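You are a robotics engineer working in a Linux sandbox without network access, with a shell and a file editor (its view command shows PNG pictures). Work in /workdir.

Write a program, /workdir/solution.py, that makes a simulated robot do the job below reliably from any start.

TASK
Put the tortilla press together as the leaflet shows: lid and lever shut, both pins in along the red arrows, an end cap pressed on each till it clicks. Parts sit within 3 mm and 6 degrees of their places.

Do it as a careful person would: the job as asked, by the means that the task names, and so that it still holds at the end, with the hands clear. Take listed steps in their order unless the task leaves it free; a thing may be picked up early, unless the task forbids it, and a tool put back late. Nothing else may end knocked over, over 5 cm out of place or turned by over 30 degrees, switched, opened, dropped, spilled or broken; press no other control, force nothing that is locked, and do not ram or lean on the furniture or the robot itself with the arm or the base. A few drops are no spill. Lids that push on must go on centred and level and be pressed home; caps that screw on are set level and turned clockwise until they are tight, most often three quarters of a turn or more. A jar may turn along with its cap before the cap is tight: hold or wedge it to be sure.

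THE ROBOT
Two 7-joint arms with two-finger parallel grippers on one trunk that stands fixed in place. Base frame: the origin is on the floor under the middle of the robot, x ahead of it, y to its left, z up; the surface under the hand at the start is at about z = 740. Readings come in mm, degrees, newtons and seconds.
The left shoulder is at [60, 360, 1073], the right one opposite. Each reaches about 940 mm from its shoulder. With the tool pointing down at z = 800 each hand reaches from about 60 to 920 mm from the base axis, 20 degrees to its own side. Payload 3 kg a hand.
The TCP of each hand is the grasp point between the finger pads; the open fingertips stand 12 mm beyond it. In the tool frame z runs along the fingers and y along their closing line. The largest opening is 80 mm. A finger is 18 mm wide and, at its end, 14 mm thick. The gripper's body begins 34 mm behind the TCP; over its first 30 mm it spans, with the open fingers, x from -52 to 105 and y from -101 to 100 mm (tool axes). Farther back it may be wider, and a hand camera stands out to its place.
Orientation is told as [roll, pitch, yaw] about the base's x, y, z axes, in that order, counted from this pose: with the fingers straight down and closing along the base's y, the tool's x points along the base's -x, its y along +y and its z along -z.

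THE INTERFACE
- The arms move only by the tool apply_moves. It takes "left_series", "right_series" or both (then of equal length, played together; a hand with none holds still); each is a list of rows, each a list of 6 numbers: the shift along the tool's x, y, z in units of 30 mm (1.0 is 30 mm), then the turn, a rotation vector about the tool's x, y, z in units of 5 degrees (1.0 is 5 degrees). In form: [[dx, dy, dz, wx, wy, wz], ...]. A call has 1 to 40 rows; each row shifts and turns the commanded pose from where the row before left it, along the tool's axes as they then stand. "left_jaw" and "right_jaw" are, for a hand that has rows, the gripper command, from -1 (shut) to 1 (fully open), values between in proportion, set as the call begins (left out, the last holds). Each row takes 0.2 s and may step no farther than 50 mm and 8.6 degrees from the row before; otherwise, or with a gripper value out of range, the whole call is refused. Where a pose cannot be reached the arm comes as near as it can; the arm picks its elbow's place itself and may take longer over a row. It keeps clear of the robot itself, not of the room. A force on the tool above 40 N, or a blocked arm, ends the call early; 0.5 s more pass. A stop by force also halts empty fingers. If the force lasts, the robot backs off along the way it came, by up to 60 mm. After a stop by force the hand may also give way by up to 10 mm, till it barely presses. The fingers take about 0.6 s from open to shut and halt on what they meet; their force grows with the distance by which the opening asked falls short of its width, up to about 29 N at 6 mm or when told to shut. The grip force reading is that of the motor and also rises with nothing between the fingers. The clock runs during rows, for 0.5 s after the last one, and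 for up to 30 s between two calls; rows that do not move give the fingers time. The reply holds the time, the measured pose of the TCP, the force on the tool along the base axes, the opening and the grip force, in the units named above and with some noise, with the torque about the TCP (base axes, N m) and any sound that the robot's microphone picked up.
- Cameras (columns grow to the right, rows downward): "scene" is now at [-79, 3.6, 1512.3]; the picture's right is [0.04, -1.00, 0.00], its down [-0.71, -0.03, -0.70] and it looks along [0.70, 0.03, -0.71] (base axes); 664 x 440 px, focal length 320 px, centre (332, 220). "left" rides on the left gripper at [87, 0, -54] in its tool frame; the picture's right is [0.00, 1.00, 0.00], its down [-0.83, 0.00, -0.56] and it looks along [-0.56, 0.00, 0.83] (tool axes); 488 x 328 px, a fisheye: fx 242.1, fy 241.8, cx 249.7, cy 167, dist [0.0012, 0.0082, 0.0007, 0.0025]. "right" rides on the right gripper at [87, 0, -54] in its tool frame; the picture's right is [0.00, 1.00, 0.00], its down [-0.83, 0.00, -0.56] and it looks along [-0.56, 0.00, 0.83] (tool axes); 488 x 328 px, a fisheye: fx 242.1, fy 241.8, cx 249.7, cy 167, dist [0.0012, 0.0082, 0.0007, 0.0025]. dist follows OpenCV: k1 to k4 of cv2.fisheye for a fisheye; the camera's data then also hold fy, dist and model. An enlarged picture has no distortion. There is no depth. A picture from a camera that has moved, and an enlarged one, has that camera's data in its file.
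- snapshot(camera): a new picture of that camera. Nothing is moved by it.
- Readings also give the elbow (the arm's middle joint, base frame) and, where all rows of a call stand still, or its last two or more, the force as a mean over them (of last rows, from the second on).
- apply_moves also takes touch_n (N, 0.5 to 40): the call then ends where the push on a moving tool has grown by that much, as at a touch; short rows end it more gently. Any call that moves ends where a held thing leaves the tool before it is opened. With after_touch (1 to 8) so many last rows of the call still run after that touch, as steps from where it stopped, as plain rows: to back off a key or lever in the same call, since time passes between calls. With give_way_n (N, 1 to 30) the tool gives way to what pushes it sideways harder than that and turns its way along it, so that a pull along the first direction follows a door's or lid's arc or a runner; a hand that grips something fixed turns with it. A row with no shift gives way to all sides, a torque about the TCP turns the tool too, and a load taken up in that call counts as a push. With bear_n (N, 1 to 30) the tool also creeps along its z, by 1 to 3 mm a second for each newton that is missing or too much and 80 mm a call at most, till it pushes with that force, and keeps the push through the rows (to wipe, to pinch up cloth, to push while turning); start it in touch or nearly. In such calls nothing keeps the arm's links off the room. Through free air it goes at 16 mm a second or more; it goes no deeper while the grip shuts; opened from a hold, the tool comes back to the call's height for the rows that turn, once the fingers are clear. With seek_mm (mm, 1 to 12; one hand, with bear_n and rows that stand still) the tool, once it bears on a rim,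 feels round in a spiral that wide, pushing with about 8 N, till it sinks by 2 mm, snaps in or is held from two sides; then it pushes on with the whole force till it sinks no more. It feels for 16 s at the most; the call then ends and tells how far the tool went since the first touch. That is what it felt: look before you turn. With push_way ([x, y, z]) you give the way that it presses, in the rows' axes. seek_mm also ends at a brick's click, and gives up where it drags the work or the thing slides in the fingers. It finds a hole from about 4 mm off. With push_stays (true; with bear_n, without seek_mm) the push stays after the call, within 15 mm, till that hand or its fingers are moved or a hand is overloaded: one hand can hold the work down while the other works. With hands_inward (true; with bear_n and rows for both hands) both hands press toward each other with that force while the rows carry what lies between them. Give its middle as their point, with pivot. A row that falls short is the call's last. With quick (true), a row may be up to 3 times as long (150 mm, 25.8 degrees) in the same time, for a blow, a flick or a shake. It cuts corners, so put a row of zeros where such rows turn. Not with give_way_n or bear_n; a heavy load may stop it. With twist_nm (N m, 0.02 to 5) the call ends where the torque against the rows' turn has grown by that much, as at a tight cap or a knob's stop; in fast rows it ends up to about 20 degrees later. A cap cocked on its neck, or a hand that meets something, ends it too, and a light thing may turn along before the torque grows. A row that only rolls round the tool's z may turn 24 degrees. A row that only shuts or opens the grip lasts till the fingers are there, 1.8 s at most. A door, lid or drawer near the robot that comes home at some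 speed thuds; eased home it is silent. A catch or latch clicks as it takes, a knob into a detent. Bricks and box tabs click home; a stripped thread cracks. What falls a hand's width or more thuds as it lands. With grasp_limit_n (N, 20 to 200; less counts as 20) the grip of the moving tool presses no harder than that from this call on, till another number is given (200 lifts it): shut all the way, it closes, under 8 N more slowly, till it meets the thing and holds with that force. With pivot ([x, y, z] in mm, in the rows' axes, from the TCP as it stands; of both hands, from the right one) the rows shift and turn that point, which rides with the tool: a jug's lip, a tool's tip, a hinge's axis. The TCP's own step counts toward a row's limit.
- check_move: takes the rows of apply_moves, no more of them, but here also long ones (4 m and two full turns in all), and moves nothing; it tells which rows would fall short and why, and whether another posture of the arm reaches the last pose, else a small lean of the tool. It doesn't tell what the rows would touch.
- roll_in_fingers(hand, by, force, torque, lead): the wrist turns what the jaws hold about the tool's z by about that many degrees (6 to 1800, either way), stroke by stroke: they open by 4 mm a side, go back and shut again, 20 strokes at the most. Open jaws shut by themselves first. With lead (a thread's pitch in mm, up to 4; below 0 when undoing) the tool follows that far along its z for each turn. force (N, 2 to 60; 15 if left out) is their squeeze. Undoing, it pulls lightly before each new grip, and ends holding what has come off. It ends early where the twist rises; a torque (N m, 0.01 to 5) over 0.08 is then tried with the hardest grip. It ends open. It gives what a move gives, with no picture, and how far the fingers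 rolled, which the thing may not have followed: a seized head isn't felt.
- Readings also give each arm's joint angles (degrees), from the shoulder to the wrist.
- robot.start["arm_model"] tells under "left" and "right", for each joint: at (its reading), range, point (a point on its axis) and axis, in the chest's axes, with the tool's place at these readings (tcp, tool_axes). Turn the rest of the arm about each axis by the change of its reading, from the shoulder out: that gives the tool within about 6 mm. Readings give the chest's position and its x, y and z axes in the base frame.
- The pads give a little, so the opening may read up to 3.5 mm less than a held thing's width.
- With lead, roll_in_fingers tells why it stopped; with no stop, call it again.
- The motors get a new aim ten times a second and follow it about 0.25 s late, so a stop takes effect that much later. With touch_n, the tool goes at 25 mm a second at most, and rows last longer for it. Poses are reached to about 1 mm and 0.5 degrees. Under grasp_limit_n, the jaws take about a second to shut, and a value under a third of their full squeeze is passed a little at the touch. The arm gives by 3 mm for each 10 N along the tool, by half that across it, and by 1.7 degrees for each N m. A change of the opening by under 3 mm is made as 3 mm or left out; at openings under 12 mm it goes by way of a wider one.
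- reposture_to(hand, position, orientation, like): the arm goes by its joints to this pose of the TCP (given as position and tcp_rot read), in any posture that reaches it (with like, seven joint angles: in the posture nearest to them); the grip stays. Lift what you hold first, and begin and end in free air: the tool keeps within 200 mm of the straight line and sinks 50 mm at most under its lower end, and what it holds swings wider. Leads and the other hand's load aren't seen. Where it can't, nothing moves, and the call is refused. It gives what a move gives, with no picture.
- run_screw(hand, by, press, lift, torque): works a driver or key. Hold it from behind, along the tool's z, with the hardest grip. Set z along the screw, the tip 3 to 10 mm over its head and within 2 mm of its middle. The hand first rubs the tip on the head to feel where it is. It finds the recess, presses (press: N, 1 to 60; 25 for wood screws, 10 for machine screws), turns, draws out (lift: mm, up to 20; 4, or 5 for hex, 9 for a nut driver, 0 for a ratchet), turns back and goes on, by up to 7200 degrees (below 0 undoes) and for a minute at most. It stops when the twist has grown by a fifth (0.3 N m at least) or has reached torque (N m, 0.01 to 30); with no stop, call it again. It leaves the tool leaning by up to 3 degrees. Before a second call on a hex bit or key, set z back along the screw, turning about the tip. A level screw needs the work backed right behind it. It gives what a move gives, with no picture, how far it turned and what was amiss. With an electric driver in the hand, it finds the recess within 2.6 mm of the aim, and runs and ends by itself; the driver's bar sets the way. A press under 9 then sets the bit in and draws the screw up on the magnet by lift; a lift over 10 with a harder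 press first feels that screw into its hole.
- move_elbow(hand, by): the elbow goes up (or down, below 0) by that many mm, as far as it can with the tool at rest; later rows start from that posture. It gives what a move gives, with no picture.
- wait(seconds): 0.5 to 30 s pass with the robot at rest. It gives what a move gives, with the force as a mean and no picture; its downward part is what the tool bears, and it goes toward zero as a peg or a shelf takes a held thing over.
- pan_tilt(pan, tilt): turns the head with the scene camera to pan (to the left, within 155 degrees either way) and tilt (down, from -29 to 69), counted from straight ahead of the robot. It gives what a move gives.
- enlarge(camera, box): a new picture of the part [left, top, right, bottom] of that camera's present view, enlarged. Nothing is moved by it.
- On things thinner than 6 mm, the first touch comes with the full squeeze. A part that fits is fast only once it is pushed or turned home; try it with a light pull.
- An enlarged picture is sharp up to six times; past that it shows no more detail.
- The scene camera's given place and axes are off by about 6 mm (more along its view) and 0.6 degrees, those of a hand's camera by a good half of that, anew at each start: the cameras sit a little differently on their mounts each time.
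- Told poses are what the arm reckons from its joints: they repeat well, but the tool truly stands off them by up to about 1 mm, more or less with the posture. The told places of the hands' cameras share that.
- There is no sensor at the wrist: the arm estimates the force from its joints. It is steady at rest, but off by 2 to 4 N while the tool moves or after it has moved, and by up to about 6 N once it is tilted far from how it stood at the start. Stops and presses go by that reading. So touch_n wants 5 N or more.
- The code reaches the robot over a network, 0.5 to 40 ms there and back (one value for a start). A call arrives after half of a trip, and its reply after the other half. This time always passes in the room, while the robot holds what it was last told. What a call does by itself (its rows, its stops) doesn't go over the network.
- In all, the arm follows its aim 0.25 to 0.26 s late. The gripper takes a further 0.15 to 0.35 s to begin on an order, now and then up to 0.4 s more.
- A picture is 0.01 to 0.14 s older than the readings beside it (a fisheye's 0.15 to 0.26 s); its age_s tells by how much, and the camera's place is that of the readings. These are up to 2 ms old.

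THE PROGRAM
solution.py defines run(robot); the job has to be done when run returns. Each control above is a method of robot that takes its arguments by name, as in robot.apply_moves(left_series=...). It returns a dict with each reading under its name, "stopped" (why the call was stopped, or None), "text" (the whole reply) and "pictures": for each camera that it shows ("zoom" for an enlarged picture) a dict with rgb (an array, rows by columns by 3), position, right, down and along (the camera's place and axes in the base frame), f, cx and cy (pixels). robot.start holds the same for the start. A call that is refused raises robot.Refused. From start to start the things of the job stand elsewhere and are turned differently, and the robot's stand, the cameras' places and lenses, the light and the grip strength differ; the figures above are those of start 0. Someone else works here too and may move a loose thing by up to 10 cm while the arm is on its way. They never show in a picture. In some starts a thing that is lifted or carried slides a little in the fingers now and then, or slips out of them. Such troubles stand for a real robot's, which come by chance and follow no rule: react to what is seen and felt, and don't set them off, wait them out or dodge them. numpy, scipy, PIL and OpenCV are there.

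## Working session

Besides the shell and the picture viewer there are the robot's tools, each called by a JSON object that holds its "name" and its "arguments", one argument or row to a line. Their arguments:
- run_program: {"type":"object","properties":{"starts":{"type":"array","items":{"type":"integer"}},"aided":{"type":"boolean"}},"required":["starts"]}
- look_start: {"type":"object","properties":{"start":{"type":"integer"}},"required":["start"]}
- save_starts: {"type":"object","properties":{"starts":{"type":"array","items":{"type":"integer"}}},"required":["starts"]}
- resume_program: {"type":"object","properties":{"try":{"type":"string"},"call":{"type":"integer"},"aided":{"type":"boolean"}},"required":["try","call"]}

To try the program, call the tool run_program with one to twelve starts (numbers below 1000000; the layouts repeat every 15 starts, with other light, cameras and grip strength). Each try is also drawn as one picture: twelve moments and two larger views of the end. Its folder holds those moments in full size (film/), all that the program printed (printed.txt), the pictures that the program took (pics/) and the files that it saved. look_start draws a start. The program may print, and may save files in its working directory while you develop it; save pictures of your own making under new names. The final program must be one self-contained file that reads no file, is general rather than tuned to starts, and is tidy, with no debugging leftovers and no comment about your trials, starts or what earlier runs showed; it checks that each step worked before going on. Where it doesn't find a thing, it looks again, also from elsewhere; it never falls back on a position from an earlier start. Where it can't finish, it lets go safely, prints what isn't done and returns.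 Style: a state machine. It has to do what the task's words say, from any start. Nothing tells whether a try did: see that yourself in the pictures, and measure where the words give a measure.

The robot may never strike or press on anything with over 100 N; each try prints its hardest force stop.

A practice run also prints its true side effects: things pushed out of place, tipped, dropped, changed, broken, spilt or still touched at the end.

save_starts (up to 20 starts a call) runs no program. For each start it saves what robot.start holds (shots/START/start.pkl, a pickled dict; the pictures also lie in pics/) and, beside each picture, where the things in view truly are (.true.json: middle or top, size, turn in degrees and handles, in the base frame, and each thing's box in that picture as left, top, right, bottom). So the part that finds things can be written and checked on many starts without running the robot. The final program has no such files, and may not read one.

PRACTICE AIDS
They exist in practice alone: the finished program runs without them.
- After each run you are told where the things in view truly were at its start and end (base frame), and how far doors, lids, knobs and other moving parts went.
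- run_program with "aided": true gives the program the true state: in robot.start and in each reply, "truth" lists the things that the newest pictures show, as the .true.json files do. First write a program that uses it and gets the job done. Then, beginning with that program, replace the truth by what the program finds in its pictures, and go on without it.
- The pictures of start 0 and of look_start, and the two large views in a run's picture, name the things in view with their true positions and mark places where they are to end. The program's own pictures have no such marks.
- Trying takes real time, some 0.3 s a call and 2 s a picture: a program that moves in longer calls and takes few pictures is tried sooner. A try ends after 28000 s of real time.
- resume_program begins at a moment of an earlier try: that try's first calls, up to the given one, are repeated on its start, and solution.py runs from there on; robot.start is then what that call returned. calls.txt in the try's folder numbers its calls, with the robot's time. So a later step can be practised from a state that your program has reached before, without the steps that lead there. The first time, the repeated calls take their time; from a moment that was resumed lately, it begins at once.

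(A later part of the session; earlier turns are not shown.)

```bash
cd /workdir && ls && wc -l src/*.py && cat tools/build.sh && cat tools/opts.py && cat src/80_job.py
```

```text
data
exp
log.txt
pics
runs
shots
solution.py
src
src_020
src_025
src_026
src_037
src_044
src_047
src_056
start0
tools
v
    18 src/00_head.py
    87 src/10_geom.py
   229 src/20_shapes.py
   288 src/30_vision.py
   337 src/40_world.py
   236 src/50_arm.py
   235 src/60_plan.py
   392 src/70_skills.py
   360 src/80_job.py
  2182 total
#!/bin/bash
cd /workdir; cat src/*.py > solution.py; [ "$1" = final ] || cat tools/opts.py tools/hooks.py $@ >> solution.py; python3 -c "exec(open('solution.py').read())" && wc -l solution.py
RESTORE=None; DROPS=[]; SEED=0; STUCK=0; FAULTS=0


# ---------------------------------------------------------------- the state machine

MOST_SETBACKS = 20


class Job(Skills):
    """Each state is a method that returns the next state, or None at the end."""

    def __init__(self, robot):
        super().__init__(robot)
        self.calibrated = self.corrected = False
        self.checked = False        # whether the present hinge has been looked at since anything happened to it
        self.searched = False       # whether the hands have searched the table since the last survey
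        self.placed_for = None      # the step for which the base was last slid into place
        self.part = self.seating = None
        self.presses, self.clicked = 0, False
        self.setbacks = self.stuck = 0      # in all, and since the last step was done

    @property
    def step(self):
        return STEPS[self.world.done]

    def run(self):
        state = self.survey
        while state and self.setbacks <= MOST_SETBACKS:
            try:
                state = state()
            except Exception as trouble:        # whatever has gone wrong, the hands must not stay in the work
                state = self.setback(trouble, self.recover)
        self.finish()
        left = [step.name for step in STEPS[self.world.done:]]
        print("Not done: " + ", ".join(left) + "." if left else "The press is put together.")

    def setback(self, reason, state):
        print(f"Setback: {reason}.")
        self.setbacks += 1
        self.stuck += 1
        return state

    def holder(self, thing):
        return next((arm for arm in self.arms.values() if arm.load and arm.load.thing is thing), None)

    def missing(self):
        return [thing for thing in (self.world.base, *self.world.loose) if thing.pose is None and not self.holder(thing)]

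    def unaccounted(self):
        """A part for the present step that is near its seat or has not been found, if there is one."""
        seat = self.world.base.pose @ self.step.seat
        near = [part for part in self.world.parts(self.step.kind) if norm(part.middle - seat(part.shape.middle)) < 60]
        return next(iter(near + [part for part in self.missing() if part.kind is self.step.kind]), None)

    def survey(self):
        """Finds all things with the scene camera."""
        world = self.world
        for arm in self.arms.values():
            arm.retire()
        view = self.rig.overview()
        if self.calibrated and not self.corrected:
            self.correct_scene_camera(view)
            self.corrected = True
        if not world.find(world.table, [view], world.haunts(world.table)) and world.table.pose is None:
            raise Trouble("the table was not found")
        things = [thing for thing in world.things if not self.holder(thing)]
        for thing in things:
            thing.pose = None
        for thing in things:
            world.find(thing, [view], world.haunts(thing), doubts=self.doubts if thing in world.loose else ())
        self.checked = self.searched = False
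        return self.calibrate if world.base.pose else self.look_around

    def look_around(self):
        """Searches the table with the hands' cameras for what the scene camera did not find."""
        world = self.world
        for y, x in itertools.product((90, 270, 450, -90, -270, -450), (90, 270)):
            point = np.array([world.table.pose.p[0] + x, world.table.pose.p[1] + y, TABLE_Z])
            arm = self.arm_near(point)
            if self.missing():
                self.make_way(arm)
                view = self.sight(arm, point, 330, 200)
                for thing in self.missing():
                    world.find(thing, [view], [(lies, [(point, 100)]) for lies, _ in world.haunts(thing)])
        self.searched = True
        if world.base.pose is None:
            raise Trouble("the base was not found")
        return self.calibrate

    def calibrate(self):
        if self.calibrated:
            return self.resume
        for arm in self.arms.values():
            self.calibrate_camera(arm)
        self.calibrated = True
        return self.survey

    def resume(self):
        """Goes on after a survey, with the part in the hand if there is one."""
        world = self.world
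        arm = next((arm for arm in self.arms.values() if arm.load), None)
        self.locate(arm.other if arm else self.arm_near(world.base.middle), world.base)
        if arm is None:
            return self.plan
        arm.load.tries += 1
        if arm.load.tries > 1 or self.planner.hinge_cost(world.base.pose, world.done, 2) == math.inf:
            return self.put_aside
        return self.carry_on

    def carry_on(self):
        """Leads to the state that fits the part in the hand, if that can be done with the present grip."""
        arm = self.holder(self.part)
        self.seating = self.planner.present_seatings(self.part).get((arm, arm.load.grip))
        if self.seating is None:
            return self.put_aside
        self.make_way(arm)
        return {PIN_KIND: self.insert_pin, CAP_KIND: self.put_cap}.get(self.step.kind, self.set_down)

    def put_aside(self):
        """Lays the part in the hand on the table, to take it anew."""
        arm = self.holder(self.part)
        self.lay(arm, self.planner.free_place(arm))
        return self.setback(f"the {self.part.name} has to be taken anew", self.plan)

    def plan(self):
        """Chooses what comes next."""
        world, planner = self.world, self.planner
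        if not world.loose:
            return self.centre
        if not self.checked and (world.done % 3 or self.unaccounted()):
            return self.check
        if self.step.small and self.stuck > 3:
            return self.uncover
        if self.missing() and not self.searched:
            return self.look_around
        cost = planner.hinge_cost(world.base.pose, world.done, 2)
        awkward = cost > 25 or planner.blocks(world.base.pose)
        if cost == math.inf or (awkward and world.done % 3 == 0 and self.placed_for != world.done):
            return self.move_base
        parts = world.parts(self.step.kind)
        if not parts:
            raise Trouble(f"no {self.step.kind.name} was found")
        self.part = next((part for part in parts if planner.fetching(part)), parts[0])
        return self.fetch

    def move_base(self):
        """Slides the base to where both hands can work on the present hinge."""
        sliding = self.planner.sliding()
        again, self.placed_for = self.placed_for == self.world.done, self.world.done
        if sliding is None and again:
            raise Trouble("there is no place for the base where the hands can work")
        if sliding is None:
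            return self.plan
        self.slide(*sliding)
        self.checked = False
        return self.setback("the base had to be moved again", self.plan) if again else self.plan

    def uncover(self):
        """Slides the base well away, as a small part that can't be found or taken may lie under it or close by."""
        self.stuck, self.doubts = 0, []
        sliding = next(filter(None, map(self.planner.sliding, (120, 80, 40))), None)
        if sliding is None:
            return self.plan
        self.slide(*sliding)
        return self.survey

    def fetch(self):
        """Takes the part so that it can be fitted, or else leads to a state that makes this possible."""
        world, part, step = self.world, self.part, self.step
        picking = self.planner.fetching(part)
        arm = picking.arm if picking else self.arm_near(part.middle)
        if not step.small:
            self.locate(arm, world.base)
        (self.locate_cap if step.kind is CAP_KIND else self.locate)(arm, part)
        picking = self.planner.fetching(part)
        if picking is None:
            overturned = step.kind is LEVER_KIND and part.pose.R[2, 2] < 0.7
            return self.hand_over if overturned and self.planner.handover(part) else self.ferry
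        self.take(picking)
        self.lift(picking.arm)
        return self.carry_on

    def hand_over(self):
        """Turns a lever that lies on its side upright, by passing it from one hand to the other."""
        picking, pose, grip = self.planner.handover(self.part)
        giver, taker, lever = picking.arm, picking.arm.other, self.part
        self.take(picking)
        self.lift(giver)
        giver.travel(pose @ giver.load.place.inv)
        giver.settle(pose @ giver.load.place.inv)
        self.views = [giver.look(giver.pose.p, 120)]
        self.see_load(giver, self.views[0])
        lever.pose = giver.pose @ giver.load.place
        taker.jaws(44)
        taker.travel(backed(lever.pose @ grip.pose, 110))
        for back in (45, 0):
            self.views.append(taker.look(lever.middle, 120))
            self.refit(lever)
            if taker.feel(backed(lever.pose @ grip.pose, back)):
                raise Trouble("the hands could not pass the lever")
        taker.settle(lever.pose @ grip.pose)
        self.grip(taker, lever, taker.pose.inv @ lever.pose, grip)
        giver.load = None
        giver.jaws(44)
        giver.move(backed(giver.pose, 110), 10)
        giver.move(giver.pose.shifted(120 * giver.sign * EY))
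        return self.carry_on

    def ferry(self):
        """Lays a part that is out of reach, or lies awkwardly, where it can be fetched."""
        ferrying = self.planner.ferrying(self.part)
        if ferrying is None:
            raise Trouble(f"the {self.part.name} is out of reach")
        picking, pose = ferrying
        self.take(picking)
        self.lift(picking.arm)
        self.lay(picking.arm, pose)
        return self.setback(f"the {self.part.name} had to be laid down elsewhere first", self.plan)

    def set_down(self):
        """Lowers the lid or the lever, with its knuckle between the ears."""
        step, seating, arm = self.step, self.seating, self.seating.arm
        self.bring(seating, step)
        for aside in (0, 0, 1.2, -1.2):
            seat = seating.seat.shifted(aside * EX)
            self.line_up(arm, step, seat.shifted(step.out))
            arm.feel(self.world.base.pose @ seat.shifted(-2 * EZ) @ arm.load.place.inv)
            if self.short_of(arm, step) < 5:
                self.let_go(arm)
                self.back_off(arm)
                return self.check
            arm.move(self.world.base.pose @ seat.shifted(step.out) @ arm.load.place.inv, 5)
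        raise Trouble(f"the {step.name} does not go between the ears")

    def insert_pin(self):
        """Slides the pin in along the red arrow, as far as the fingers can hold it."""
        step, seating, arm = self.step, self.seating, self.seating.arm
        way = unit(step.out)
        self.bring(seating, step)
        for rise in (0, 0, 1.5, -1.5):
            seat = seating.seat.shifted(rise * EZ)
            self.line_up(arm, step, seat.shifted(step.out))
            for short in (42, seating.short):
                arm.feel(self.world.base.pose @ seat.shifted(short * way) @ arm.load.place.inv, 7)
                self.look_at_work(arm, step)
                if self.short_of(arm, step) > short + 4:
                    break
            else:
                self.let_go(arm, 28)
                self.back_off(arm)
                return self.push_pin
            arm.shift(self.world.base.pose.R @ way * (norm(step.out) - self.short_of(arm, step)), 4)
        raise Trouble("the pin does not go in")

    def push_pin(self):
        """Pushes the pin home with the fingertips, a little farther after each setback."""
        world, step = self.world, self.step
        out = step.offsets(world.base.pose.inv @ self.part.pose)[0]
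        self.make_way(self.arms[step.sides[0]])
        arm = self.set_fingertips(world.done, BACKING, out, world.bodies(world.base, self.part), min(2 * self.stuck, 6))
        self.part.pose = world.base.pose @ step.seat
        self.withdraw(arm, step)
        return self.check

    def put_cap(self):
        """Slides the cap onto the pin and presses it till it clicks, while the other hand backs the pin's head."""
        world, step, seating, arm = self.world, self.step, self.seating, self.seating.arm
        self.bring(seating, step)
        self.set_fingertips(world.done - 1, BACKING, 4, world.bodies(world.base))
        for rise in (0, 2.5, -2.5):
            seat = seating.seat.shifted(rise * EZ)
            self.line_up(arm, step, seat.shifted(step.out))
            arm.feel(world.base.pose @ seat @ arm.load.place.inv, 10)
            if self.short_of(arm, step) < 6:
                break
            arm.shift(world.base.pose.R @ unit(step.out) * (norm(step.out) - self.short_of(arm, step)), 4)
        else:
            raise Trouble("the cap does not go onto the pin")
        self.presses, self.clicked = 1, self.press_together(21)
        self.let_go(arm, 26)
        self.withdraw(arm.other, STEPS[world.done - 1])
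        self.withdraw(arm, step)
        return self.check

    def press_cap(self):
        """Presses a cap that is on its pin, but has not clicked, with the fingertips."""
        world, step = self.world, self.step
        others = world.bodies(world.base, self.part)
        self.arms[step.sides[0]].retire()
        backer = self.set_fingertips(world.done - 1, BACKING, 12, others)
        presser = self.set_fingertips(world.done, PRESSING, 12, others)
        self.presses, self.clicked = self.presses + 1, self.press_together(30) or self.clicked
        self.withdraw(backer, STEPS[world.done - 1])
        self.withdraw(presser, step)
        return self.check

    def check(self):
        """Looks whether the present part is in its seat, or else the one before it still is, and leads on accordingly."""
        world, reached = self.world, self.world.done
        views = self.view_press(self.step)
        self.checked = True
        self.part = self.unaccounted()
        while self.part is None or not self.find_seated(self.step, self.part, views):
            if self.part:
                self.setback(f"the {self.step.name} is not in its seat", None)
            if world.done % 3 == 0:
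                return self.plan
            self.part = world.count_out()
        step = self.step
        out, aside, angle = step.offsets(world.base.pose.inv @ self.part.pose)
        fault = f"the {step.name} is {out:.1f} mm out, {aside:.1f} mm aside and {angle:.1f} degrees off"
        if step.kind is PIN_KIND and out > 2.5:
            return self.setback(fault, self.push_pin)
        if step.kind is CAP_KIND and (out > 2 or not (self.clicked or self.presses > 2)):
            return self.setback(fault if self.clicked else "the cap has not clicked", self.press_cap)
        if not step.small and (out > 2.5 or aside > 2.5 or angle > 4.5):
            return self.setback(fault, self.plan)
        world.count_in(self.part)
        self.presses, self.clicked = 0, False
        if world.done > reached:
            self.stuck, self.doubts, self.planner.blocked = 0, [], []
        return self.plan

    def centre(self):
        """Centres lid and lever, which have play on their pins, by shutting the fingers on both."""
        world, aim = self.world, 0.0
        for attempt in range(4):
            poses = self.fit_press(self.view_press(None))
            askew = [(world.base.pose.inv @ pose @ step.seat.inv)(55 * EZ)[0]
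                     for step, pose in zip(STEPS, poses) if not step.small]
            aim -= np.mean(askew) if attempt else 0
            picking = next(self.planner.pickings(world.base, centring_grips(aim)), None)
            if max(np.abs(askew)) < 1.4 or attempt == 3 or picking is None:
                break
            self.take(picking)
            self.let_go(picking.arm)
            self.back_off(picking.arm)
        print("The lid lies {:.1f} mm and the lever {:.1f} mm off the middle.".format(*np.abs(askew)))
        return None

    def recover(self):
        """Gets the hands clear without dropping anything, then starts over from a survey."""
        for arm in self.arms.values():
            self.get_clear(arm)
        return self.survey

    def finish(self):
        """Lays down what the hands still hold, and takes them away."""
        def empty(arm):
            if arm.load:
                self.lay(arm, self.planner.free_place(arm))

        for action, arm in itertools.product((self.get_clear, empty, Arm.retire), self.arms.values()):
            try:
                action(arm)
            except Exception as trouble:        # the other hand is still to be taken away
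                print(f"Setback: {trouble}.")


def run(robot):
    Job(robot).run()
```

```bash
cd /workdir && cat src/70_skills.py
```

```text
# ---------------------------------------------------------------- looking and handling

IN_HAND = {LID_KIND: (0.5, 6, 4, 5, 0.5, 0.4), LEVER_KIND: (0.5, 6, 4, 5, 1, 0.5), PIN_KIND: (0.5, 4, 2, 5, 0.1, 1),
           CAP_KIND: (0.3, 2, 1.6, 1.5, 0.1, 1)}       # how far a part may lie from its grip, in mm and degrees
AT_SEAT = {LID_KIND: (2, 2, 0.3, 0.2, 0.2, 1), LEVER_KIND: (1, 2, 0.3, 0.2, 0.2, 1), PIN_KIND: (0.5, 5, 0.5, 0.5, 0.1, 0.5),
           CAP_KIND: (0.5, 5, 0.5, 1, 0.1, 1)}       # and from its seat
PINNED = {LID_KIND: (2, 0.1, 0.02, 0.02, 0.02, 1), LEVER_KIND: (1, 0.1, 0.05, 0.05, 0.05, 1),
          PIN_KIND: (0.1, 0.5, 0.1, 0.1, 0.1, 0.1), CAP_KIND: (0.1, 0.5, 0.1, 0.1, 0.1, 0.1)}       # and its play there
DEPTH_PER_ZOOM = 190.0      # mm by which the base is seen lower in a calibration, for each unit of a camera's zoom


def around(way):
    """Headings all round, the nearest to that one first."""
    return [way + turned for turned in both_ways(*range(20, 181, 20))]


class Skills:
    """What the states are made of: each skill does its bit or raises Trouble."""

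    def __init__(self, robot):
        self.world = World()
        self.rig = Rig(robot, self.world)
        self.arms = self.rig.arms
        self.planner = Planner(self.world, self.arms)
        self.anchor = None      # the base's pose as last seen in a view of the whole press
        self.views = []         # of the thing that was last located
        self.doubts = []        # (kind, pose) of finds that a closer look did not bear out

    def arm_near(self, point):
        return self.arms["left" if point[1] > 40 else "right"]

    def make_way(self, arm):
        arm.other.retire()

    def lost(self, thing):
        self.doubts.append((thing.kind, thing.pose))
        return Trouble(f"the {thing.name} is not where it was seen")

    def sight(self, arm, point, distance, radius, ways=None, leans=(0, -15, -30)):
        """A view of a point along one of those headings, or else along about that of the arm."""
        tool = next(arm.viewpoints(point, distance, ways or around(heading(point - arm.shoulder)), leans), None)
        if tool is None:
            raise Trouble(f"the {arm.side} hand has no place to look from")
        arm.travel(tool)
        return arm.look(point, radius)

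    def locate(self, arm, thing, ways=None, leans=(0, -15, -30)):
        """Finds a thing again from nearby, a long part from two sides."""
        self.make_way(arm)
        radius, lengthwise = thing.shape.radius + 35, heading(thing.pose.R[:, 1])
        self.views = [self.sight(arm, thing.middle, 130 + radius, radius, ways, leans)]
        if thing.kind in (LID_KIND, LEVER_KIND, PIN_KIND):
            first = heading(self.views[0].pose.R[:, 2])
            ways = sorted((first + turned for turned in (70, -70, 100, -100, 45, -45)),
                          key=lambda way: abs(math.cos(math.radians(way - lengthwise))))
            self.views.append(self.sight(arm, thing.middle, 130 + radius, radius, ways + around(first)))
        if not self.world.find(thing, self.views, self.world.nearby(thing, 30)):
            raise self.lost(thing)
        self.refit(thing)
        for rest in self.world.rests:
            if rest.pose and thing is not self.world.base and clearance(*rest.body, [thing.body]) < 25:
                self.world.find(rest, self.views, self.world.nearby(rest, 9))

    def locate_cap(self, arm, cap):
        """Finds a cap again, and sees which of its ends is open."""
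        for lean in (8, 0, -10, -20):
            axis = heading(cap.pose.R[:, 1])
            self.locate(arm, cap, [axis + end + turned for turned in both_ways(15, 30) for end in (180, 0)],
                        (lean, lean - 8, lean + 8))
            if stands(cap.pose):
                cap.pose = Pose(cap.pose.p, rx(-90))
                return
            view = self.views[0]
            facing = unit(cap.pose.inv(view.pose.p))[1]
            if abs(facing) > 0.42:
                if view.shows_hole(cap.pose(8 * np.sign(facing) * EY), cap.pose.R[:, 1], 9) != (facing > 0):
                    cap.pose = cap.pose @ HALF_TURN
                    self.refit(cap)
                return
        raise Trouble("the ends of the cap could not be seen")

    def refit(self, thing):
        """Makes a thing's pose exact by the views that were taken of it; the last one has to bear it out."""
        if thing is self.world.base:
            self.fit_press(self.views[-1:])
            return
        others = self.world.bodies(thing)
        guess = self.world.refine(thing, thing.pose, self.views, others)
        guess = self.world.rate(thing, guess.pose, self.views[-1:], others, (1.5, 1), np.minimum(thing.kind.slack, 0.3))
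        if guess.score < 0.52 or norm(guess.pose(thing.shape.middle) - thing.middle) > 12:
            raise self.lost(thing)
        thing.pose = guess.pose

    def apparent_base(self, view, reach):
        """The pose, maybe too high or too low, at which a camera that is not calibrated shows the base; or None."""
        base = self.world.base
        seen = Thing(ROUGH_BASE_KIND, base.pose)
        if not self.world.find(seen, [view], self.world.nearby(seen, reach), [base]):
            return None
        return self.world.rate(seen, seen.pose, [view], self.world.bodies(base)).pose

    def calibrate_camera(self, arm):
        """Finds how a hand's camera sits, from the base seen from three sides and from the finger pads.

        Its focal length is the one with which the base is seen to stand on the table.
        """
        base, others = self.world.base, self.world.bodies(self.world.base)
        arm.camera.pose, arm.camera.zoom = Pose(), 1.0
        self.make_way(arm)
        way, views = heading(base.middle - arm.shoulder), []
        for distance, turned in ((400, 15), (270, -5), (300, -45)):
            view = self.sight(arm, base.middle, distance, 150, around(way + turned * arm.sign))
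            views.append(view)
            seen = self.apparent_base(view, 45 if len(views) == 1 else 12)
            if seen is None:
                raise Trouble("the base is not where it was seen")
            ray = seen.p - view.pose.p
            depth_error = ray * (TABLE_Z - seen.p[2]) / ray[2]
            arm.camera.pose = view.told.inv @ view.pose.shifted(depth_error)
            base.pose = on_table(seen.shifted(depth_error))
        guesses = [Guess(base.shape, base.pose, (5, 5, 1, 0.1, 0.1, 3), list(views))]
        fit(views, guesses, others, [arm.camera], (10, 8, 6, 4, 2.5, 1.5, 1))
        for opening, places, radius in ((30, [0], 34), (80, [44, -44], 20)):
            arm.jaws(opening)
            close = [arm.look(arm.pose([0, y, 3]), radius) for y in places]
            for view in close:
                view.hands = []
            guesses.append(Guess(pads_shape(arm.opening), arm.pose, [0.01] * 6, close))
        fit(views, guesses, others, [arm.camera], (4, 2.5, 1.5, 1, 0.6))
        for _ in range(2):
            arm.camera.zoom *= 1 + np.clip((guesses[0].pose.p[2] - TABLE_Z) / DEPTH_PER_ZOOM, -0.015, 0.015)
            fit(views, guesses, others, [arm.camera], (2.5, 1.5, 1, 0.6))
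        if min(guess.support for guess in guesses) < 0.5:
            raise Trouble(f"the {arm.side} camera could not be calibrated")
        base.pose = guesses[0].pose

    def correct_scene_camera(self, view):
        """Shifts the scene camera so that it sees the base where the hands have seen it."""
        base, camera = self.world.base, self.rig.scene
        seen = self.apparent_base(view, 45)
        if seen:
            camera.pose = view.told.inv @ view.pose.shifted(base.pose.p - seen.p)
            fit([view], [Guess(base.shape, base.pose, [0.01] * 6)], cameras=[camera], reaches=(4, 2.5, 1.5))

    def take(self, picking):
        """Grips the thing that was last located, looking at it on the way down."""
        arm, thing, grip = picking.arm, picking.thing, picking.grip
        self.make_way(arm)
        arm.jaws(grip.opening)
        arm.travel(backed(picking.tool, HOVER))
        for back in (30, 20):
            self.views.append(arm.look(thing.middle, thing.shape.radius + 15))
            self.refit(thing)
            picking = next(self.planner.pickings(thing, [grip], [arm], margin=2), picking)
            self.approach(picking, back)
        self.approach(picking, 0)
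        self.grip(arm, thing, arm.pose.inv @ rolled(thing.pose, picking.roll), grip)

    def approach(self, picking, back):
        arm, goal = picking.arm, backed(picking.tool, back)
        if arm.feel(goal) and arm.pose.gap(goal)[0] > 2.5:
            self.planner.blocked.append(picking.tool)
            raise Trouble(f"something is in the way of the {picking.thing.name}")
        arm.settle(goal)

    def grip(self, arm, thing, place, grip):
        arm.jaws(0)
        if abs(arm.opening - grip.width) > 3:
            raise Trouble(f"the {arm.side} hand missed the {thing.name}")
        thing.pose, arm.load = None, Load(thing, place, grip)

    def comes_up(self, arm, height):
        """Raises what a hand has gripped, and tells whether it came up alone; if not, puts it back and lets go."""
        start = arm.pose
        if arm.feel(start.shifted(height * EZ), 14) or -arm.force[2] > (9.5 if arm.load.thing.kind is LID_KIND else 6):
            arm.move(start, 3)
            self.let_go(arm)
        return arm.load is not None

    def lift(self, arm):
        name = arm.load.thing.name
        if not self.comes_up(arm, 25):
            raise Trouble(f"the {name} is caught on something")

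    def let_go(self, arm, opening=None):
        load, arm.load = arm.load, None
        load.thing.pose = arm.pose @ load.place
        arm.jaws(opening or load.grip.opening)

    def back_off(self, arm):
        arm.move(backed(arm.pose, 20), 5)
        arm.move(backed(arm.pose, 30).shifted(10 * EZ))

    def get_clear(self, arm):
        """Raises a hand from wherever it has stopped; it keeps a part that comes out of the press and up with it."""
        if arm.load and arm.load.lined_up:
            lined_up, arm.load.lined_up = arm.load.lined_up, None
            if arm.feel(lined_up, 10) and arm.pose.gap(lined_up)[0] > 10:
                self.let_go(arm)
        if arm.load and arm.load.thing is self.world.base:
            self.let_go(arm)
        if arm.load:
            arm.load.thing.pose = None
        low = arm.pose.p[2] < TABLE_Z + 110
        if arm.load and (not low or self.comes_up(arm, 50)):
            return
        if low or norm(arm.pose.p - arm.other.pose.p) < 200:
            if arm.opening > 3:
                arm.jaws(max(arm.opening + 10, 26))
            arm.feel(backed(arm.pose, 60), 12)

    def lay(self, arm, pose):
        """Puts what a hand holds down on the table, at that pose; the fingertips stay off the table."""
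        tool = pose @ arm.load.place.inv
        arm.travel(tool.shifted(45 * EZ))
        arm.feel(tool.shifted((1.5 - room(tool, arm.opening, [], 5.5)) * EZ), 6)
        self.let_go(arm)
        self.back_off(arm)

    def slide(self, picking, track):
        """Slides the base along a track, with its weight partly taken off."""
        arm, base = picking.arm, self.world.base
        self.take(picking)
        tools = [arm.pose] + [pose @ arm.load.place.inv for pose in track]
        arm.follow([tool.shifted(5 * EZ) for tool in tools])
        arm.shift(-5 * EZ, 1, touch_n=12)
        self.let_go(arm)
        self.back_off(arm)
        base.pose = on_table(base.pose)
        self.locate(arm, base)

    def see_load(self, arm, view):
        """Finds how the part lies in the hand, where it may have slid but stays midway between the fingers."""
        load = arm.load
        thing, others, pivot, last = load.thing, self.world.bodies(), load.grip.pose.p, arm.pose @ load.place
        for scale, enough in ((1, 0.58), (2, 0.42)):
            if thing.kind is CAP_KIND:
                rough = Guess(PLAIN_CAP, last, scale * np.array([0.3, 0.7, 0.7, 0.7, 0.1, 1]))
                fit([view.reds], [rough], reaches=(8 * scale, 5, 3, 2))
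                starts, reaches = [rough.pose, last], (1.5, 1.2, 0.8)
            else:
                slides = scale * np.array(list(itertools.product(both_ways(4, 8), both_ways(4), both_ways(5, 10))))
                starts = [last @ Pose([0, y, z] + pivot, rx(pitch)) @ Pose(-pivot) for y, z, pitch in slides]
                reaches = (3, 2, 1.2, 0.8)
            guesses = [self.world.rate(thing, start, [view], others, reaches, IN_HAND[thing.kind],
                                       arm.pose @ load.first_place) for start in starts]
            whole = 0.9 * guesses[0].shown + 1
            best = max(guesses, key=lambda guess: guess.score * min(1, guess.shown / whole)
                       - 0.003 * sum(guess.pose.gap(last)) - 0.1 * abs(arm.pose.inv(guess.pose.p)[1]))
            if best.score > enough:
                load.place = arm.pose.inv @ best.pose
                return
        raise Trouble(f"the {thing.name} has shifted in the hand")

    def see_ears(self, arm, view, hole):
        """Corrects the place of the base by the ears of one hinge, as they show in a close view."""
        world, base = self.world, self.world.base
        held = [(arm.load.thing.shape, arm.pose @ arm.load.place)] if arm.load else []
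        guess = Guess(BASE, base.pose, (1, 1, 0.5, 0.01, 0.01, 0.01), expected=self.anchor, focus=(hole, 38))
        fit([view], [guess], world.bodies(base) + world.seated() + held, reaches=(4, 2.5, 1.5, 1))
        if guess.shown > 40:
            if guess.support < 0.4 or guess.pose.gap(self.anchor)[0] > 4.5:
                raise Trouble("the base is not where it was seen")
            base.pose = guess.pose

    def look_at_work(self, arm, step):
        """Sees the hinge and the part in the hand in one picture."""
        base = self.world.base
        if step.small:
            hole = base.pose(step.hole + 24 * unit(step.out))
            view = arm.look((hole + arm.pose.p) / 2, norm(hole - arm.pose.p) / 2 + 35)
        else:
            view = arm.look(arm.pose([35, 0, 25]), 120)
        if arm.load:
            self.see_load(arm, view)
        self.see_ears(arm, view, step.hole)

    def line_up(self, arm, step, where):
        """Brings the part in the hand to a pose in the base's axes, till the camera shows it there."""
        near = False
        for _ in range(6):
            goal = self.world.base.pose @ where @ arm.load.place.inv
            if arm.pose.gap(goal)[0] > 5 and arm.feel(goal):
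                raise Trouble(f"the {arm.load.thing.name} has met something")
            arm.settle(goal)
            if near:
                arm.load.lined_up = goal
                return
            self.look_at_work(arm, step)
            distance, angle = (arm.pose @ arm.load.place).gap(self.world.base.pose @ where)
            near = distance < 1.3 and angle < 2.5
        raise Trouble(f"the {arm.load.thing.name} could not be lined up")

    def bring(self, seating, step):
        """Carries the part in the hand to above the way into its seat, and looks."""
        arm = seating.arm
        arm.travel(self.world.base.pose @ seating.seat.shifted(1.2 * step.out + 35 * EZ) @ arm.load.place.inv)
        self.look_at_work(arm, step)

    def short_of(self, arm, step):
        """How far the part in the hand still is from its seat, along the way in."""
        return (self.world.base.pose.inv((arm.pose @ arm.load.place).p) - step.seat.p) @ unit(step.out)

    def view_press(self, step):
        """Two views of the press from about where a step is done, or of the whole press if there is no step."""
        base, arm = self.world.base, self.arms[step.sides[0] if step else "left"]
        self.make_way(arm)
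        point = base.pose(step.hole * [1, 0.9 if step.small else 0.6, 1] if step else 50 * EZ)
        distance, radius = (270, 150) if step is None else (190, 95) if step.small else (230, 130)
        return [self.sight(arm, point, distance, radius, around(base.pose.yaw + 90 + turned)) for turned in (35, -35)]

    def fit_press(self, views, more=(), left_out=()):
        """Fits the base, each part on it and some more guesses, all as things of their own; gives the parts' poses."""
        world, base = self.world, self.world.base
        whole = Guess(BASE, base.pose, (2, 2, 0.7, 0.03, 0.03, 0.5), expected=on_table(base.pose))
        parts = [Guess(step.kind.shape, base.pose @ step.seat, PINNED[step.kind]) for step in STEPS[:world.done]]
        for reaches in ((4, 2.5), (1.5, 1)):
            fit(views, [whole, *parts, *more], world.bodies(base, *left_out), reaches=reaches)
            for guess in (*parts, *more):
                guess.expected = whole.pose @ base.pose.inv @ guess.expected
            base.pose = self.anchor = whole.pose
        if whole.support < 0.4:
            raise Trouble("the base is not where it was seen")
        return [guess.pose for guess in parts]

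    def find_seated(self, step, part, views):
        """Tells whether a part shows at or near its seat, and gives it that pose."""
        world, best = self.world, None
        starts = [step.seat @ HALF_TURN] * (step.kind is LID_KIND) + [step.seat]
        starts += [step.seat.shifted(out * unit(step.out)) for out in np.arange(7, norm(step.out) - 5, 7) if step.small]
        for start in starts:
            guess = Guess(part.shape, world.base.pose @ start, AT_SEAT[step.kind])
            self.fit_press(views, [guess], [part])
            colours = [view.colour_fit(part.shape, guess.pose, world.bodies(part), 1) for view in views if step.small]
            guess.score = guess.support * min(colours, default=1) * min(1, guess.shown / 50)
            best = guess if best is None or guess.score > best.score else best
            if step.small and best.score > 0.65:
                break
        there = best.score > 0.5 and step.offsets(world.base.pose.inv @ best.pose)[0] > -2.5
        if there:
            part.pose = best.pose
        return there

    def set_fingertips(self, index, grip, out, others, beyond=0):
        """Puts shut fingertips against a pin or cap that is `out` mm from its seat, and pushes to `beyond` the seat."""
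        step, base = STEPS[index], self.world.base
        seating = self.planner.seating(index, base.pose, others, [grip])
        if seating is None:
            raise Trouble(f"the {step.name} is out of reach")
        arm = seating.arm

        def tool(by):
            return base.pose @ seating.seat.shifted(by * unit(step.out)) @ grip.pose

        arm.jaws(0)
        arm.travel(backed(tool(out + 6), 55))
        self.see_ears(arm, arm.look(base.pose(step.hole), 70), step.hole)
        if arm.feel(tool(out + 6)):
            raise Trouble(f"something is in the way of the {step.name}")
        arm.settle(tool(out + 6))
        arm.feel(tool(-beyond), 10)
        return arm

    def withdraw(self, arm, step):
        arm.shift(self.world.base.pose.R @ unit(step.out) * 5, 3)
        self.back_off(arm)

    def press_together(self, most):
        """Both hands press toward each other till the cap clicks or gives way, then ease off; tells whether it clicked."""
        self.rig.sounds.clear()
        arms = self.arms.values()
        ways = {arm.side: arm.sign * self.world.base.pose.R[:, 0] for arm in arms}

        def shift(by, step):
            self.rig.call("apply_moves", **{arm.side + "_series": arm.shift_rows(by * ways[arm.side], step) + STILL * 3
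                                            for arm in arms})

        def force():
            return min(-arm.force @ ways[arm.side] for arm in arms)

        pressed = peak = 0.0
        while not self.rig.sounds and force() < most and pressed < 26 and (peak < 10 or force() > peak):
            peak = max(peak, force())
            shift(1.5, 0.75)
            pressed += 1.5
        while pressed > 0 and force() > 3:
            ease = min(pressed, 0.5 * force())
            shift(-ease, 1.5)
            pressed -= ease
        return bool(self.rig.sounds)
```

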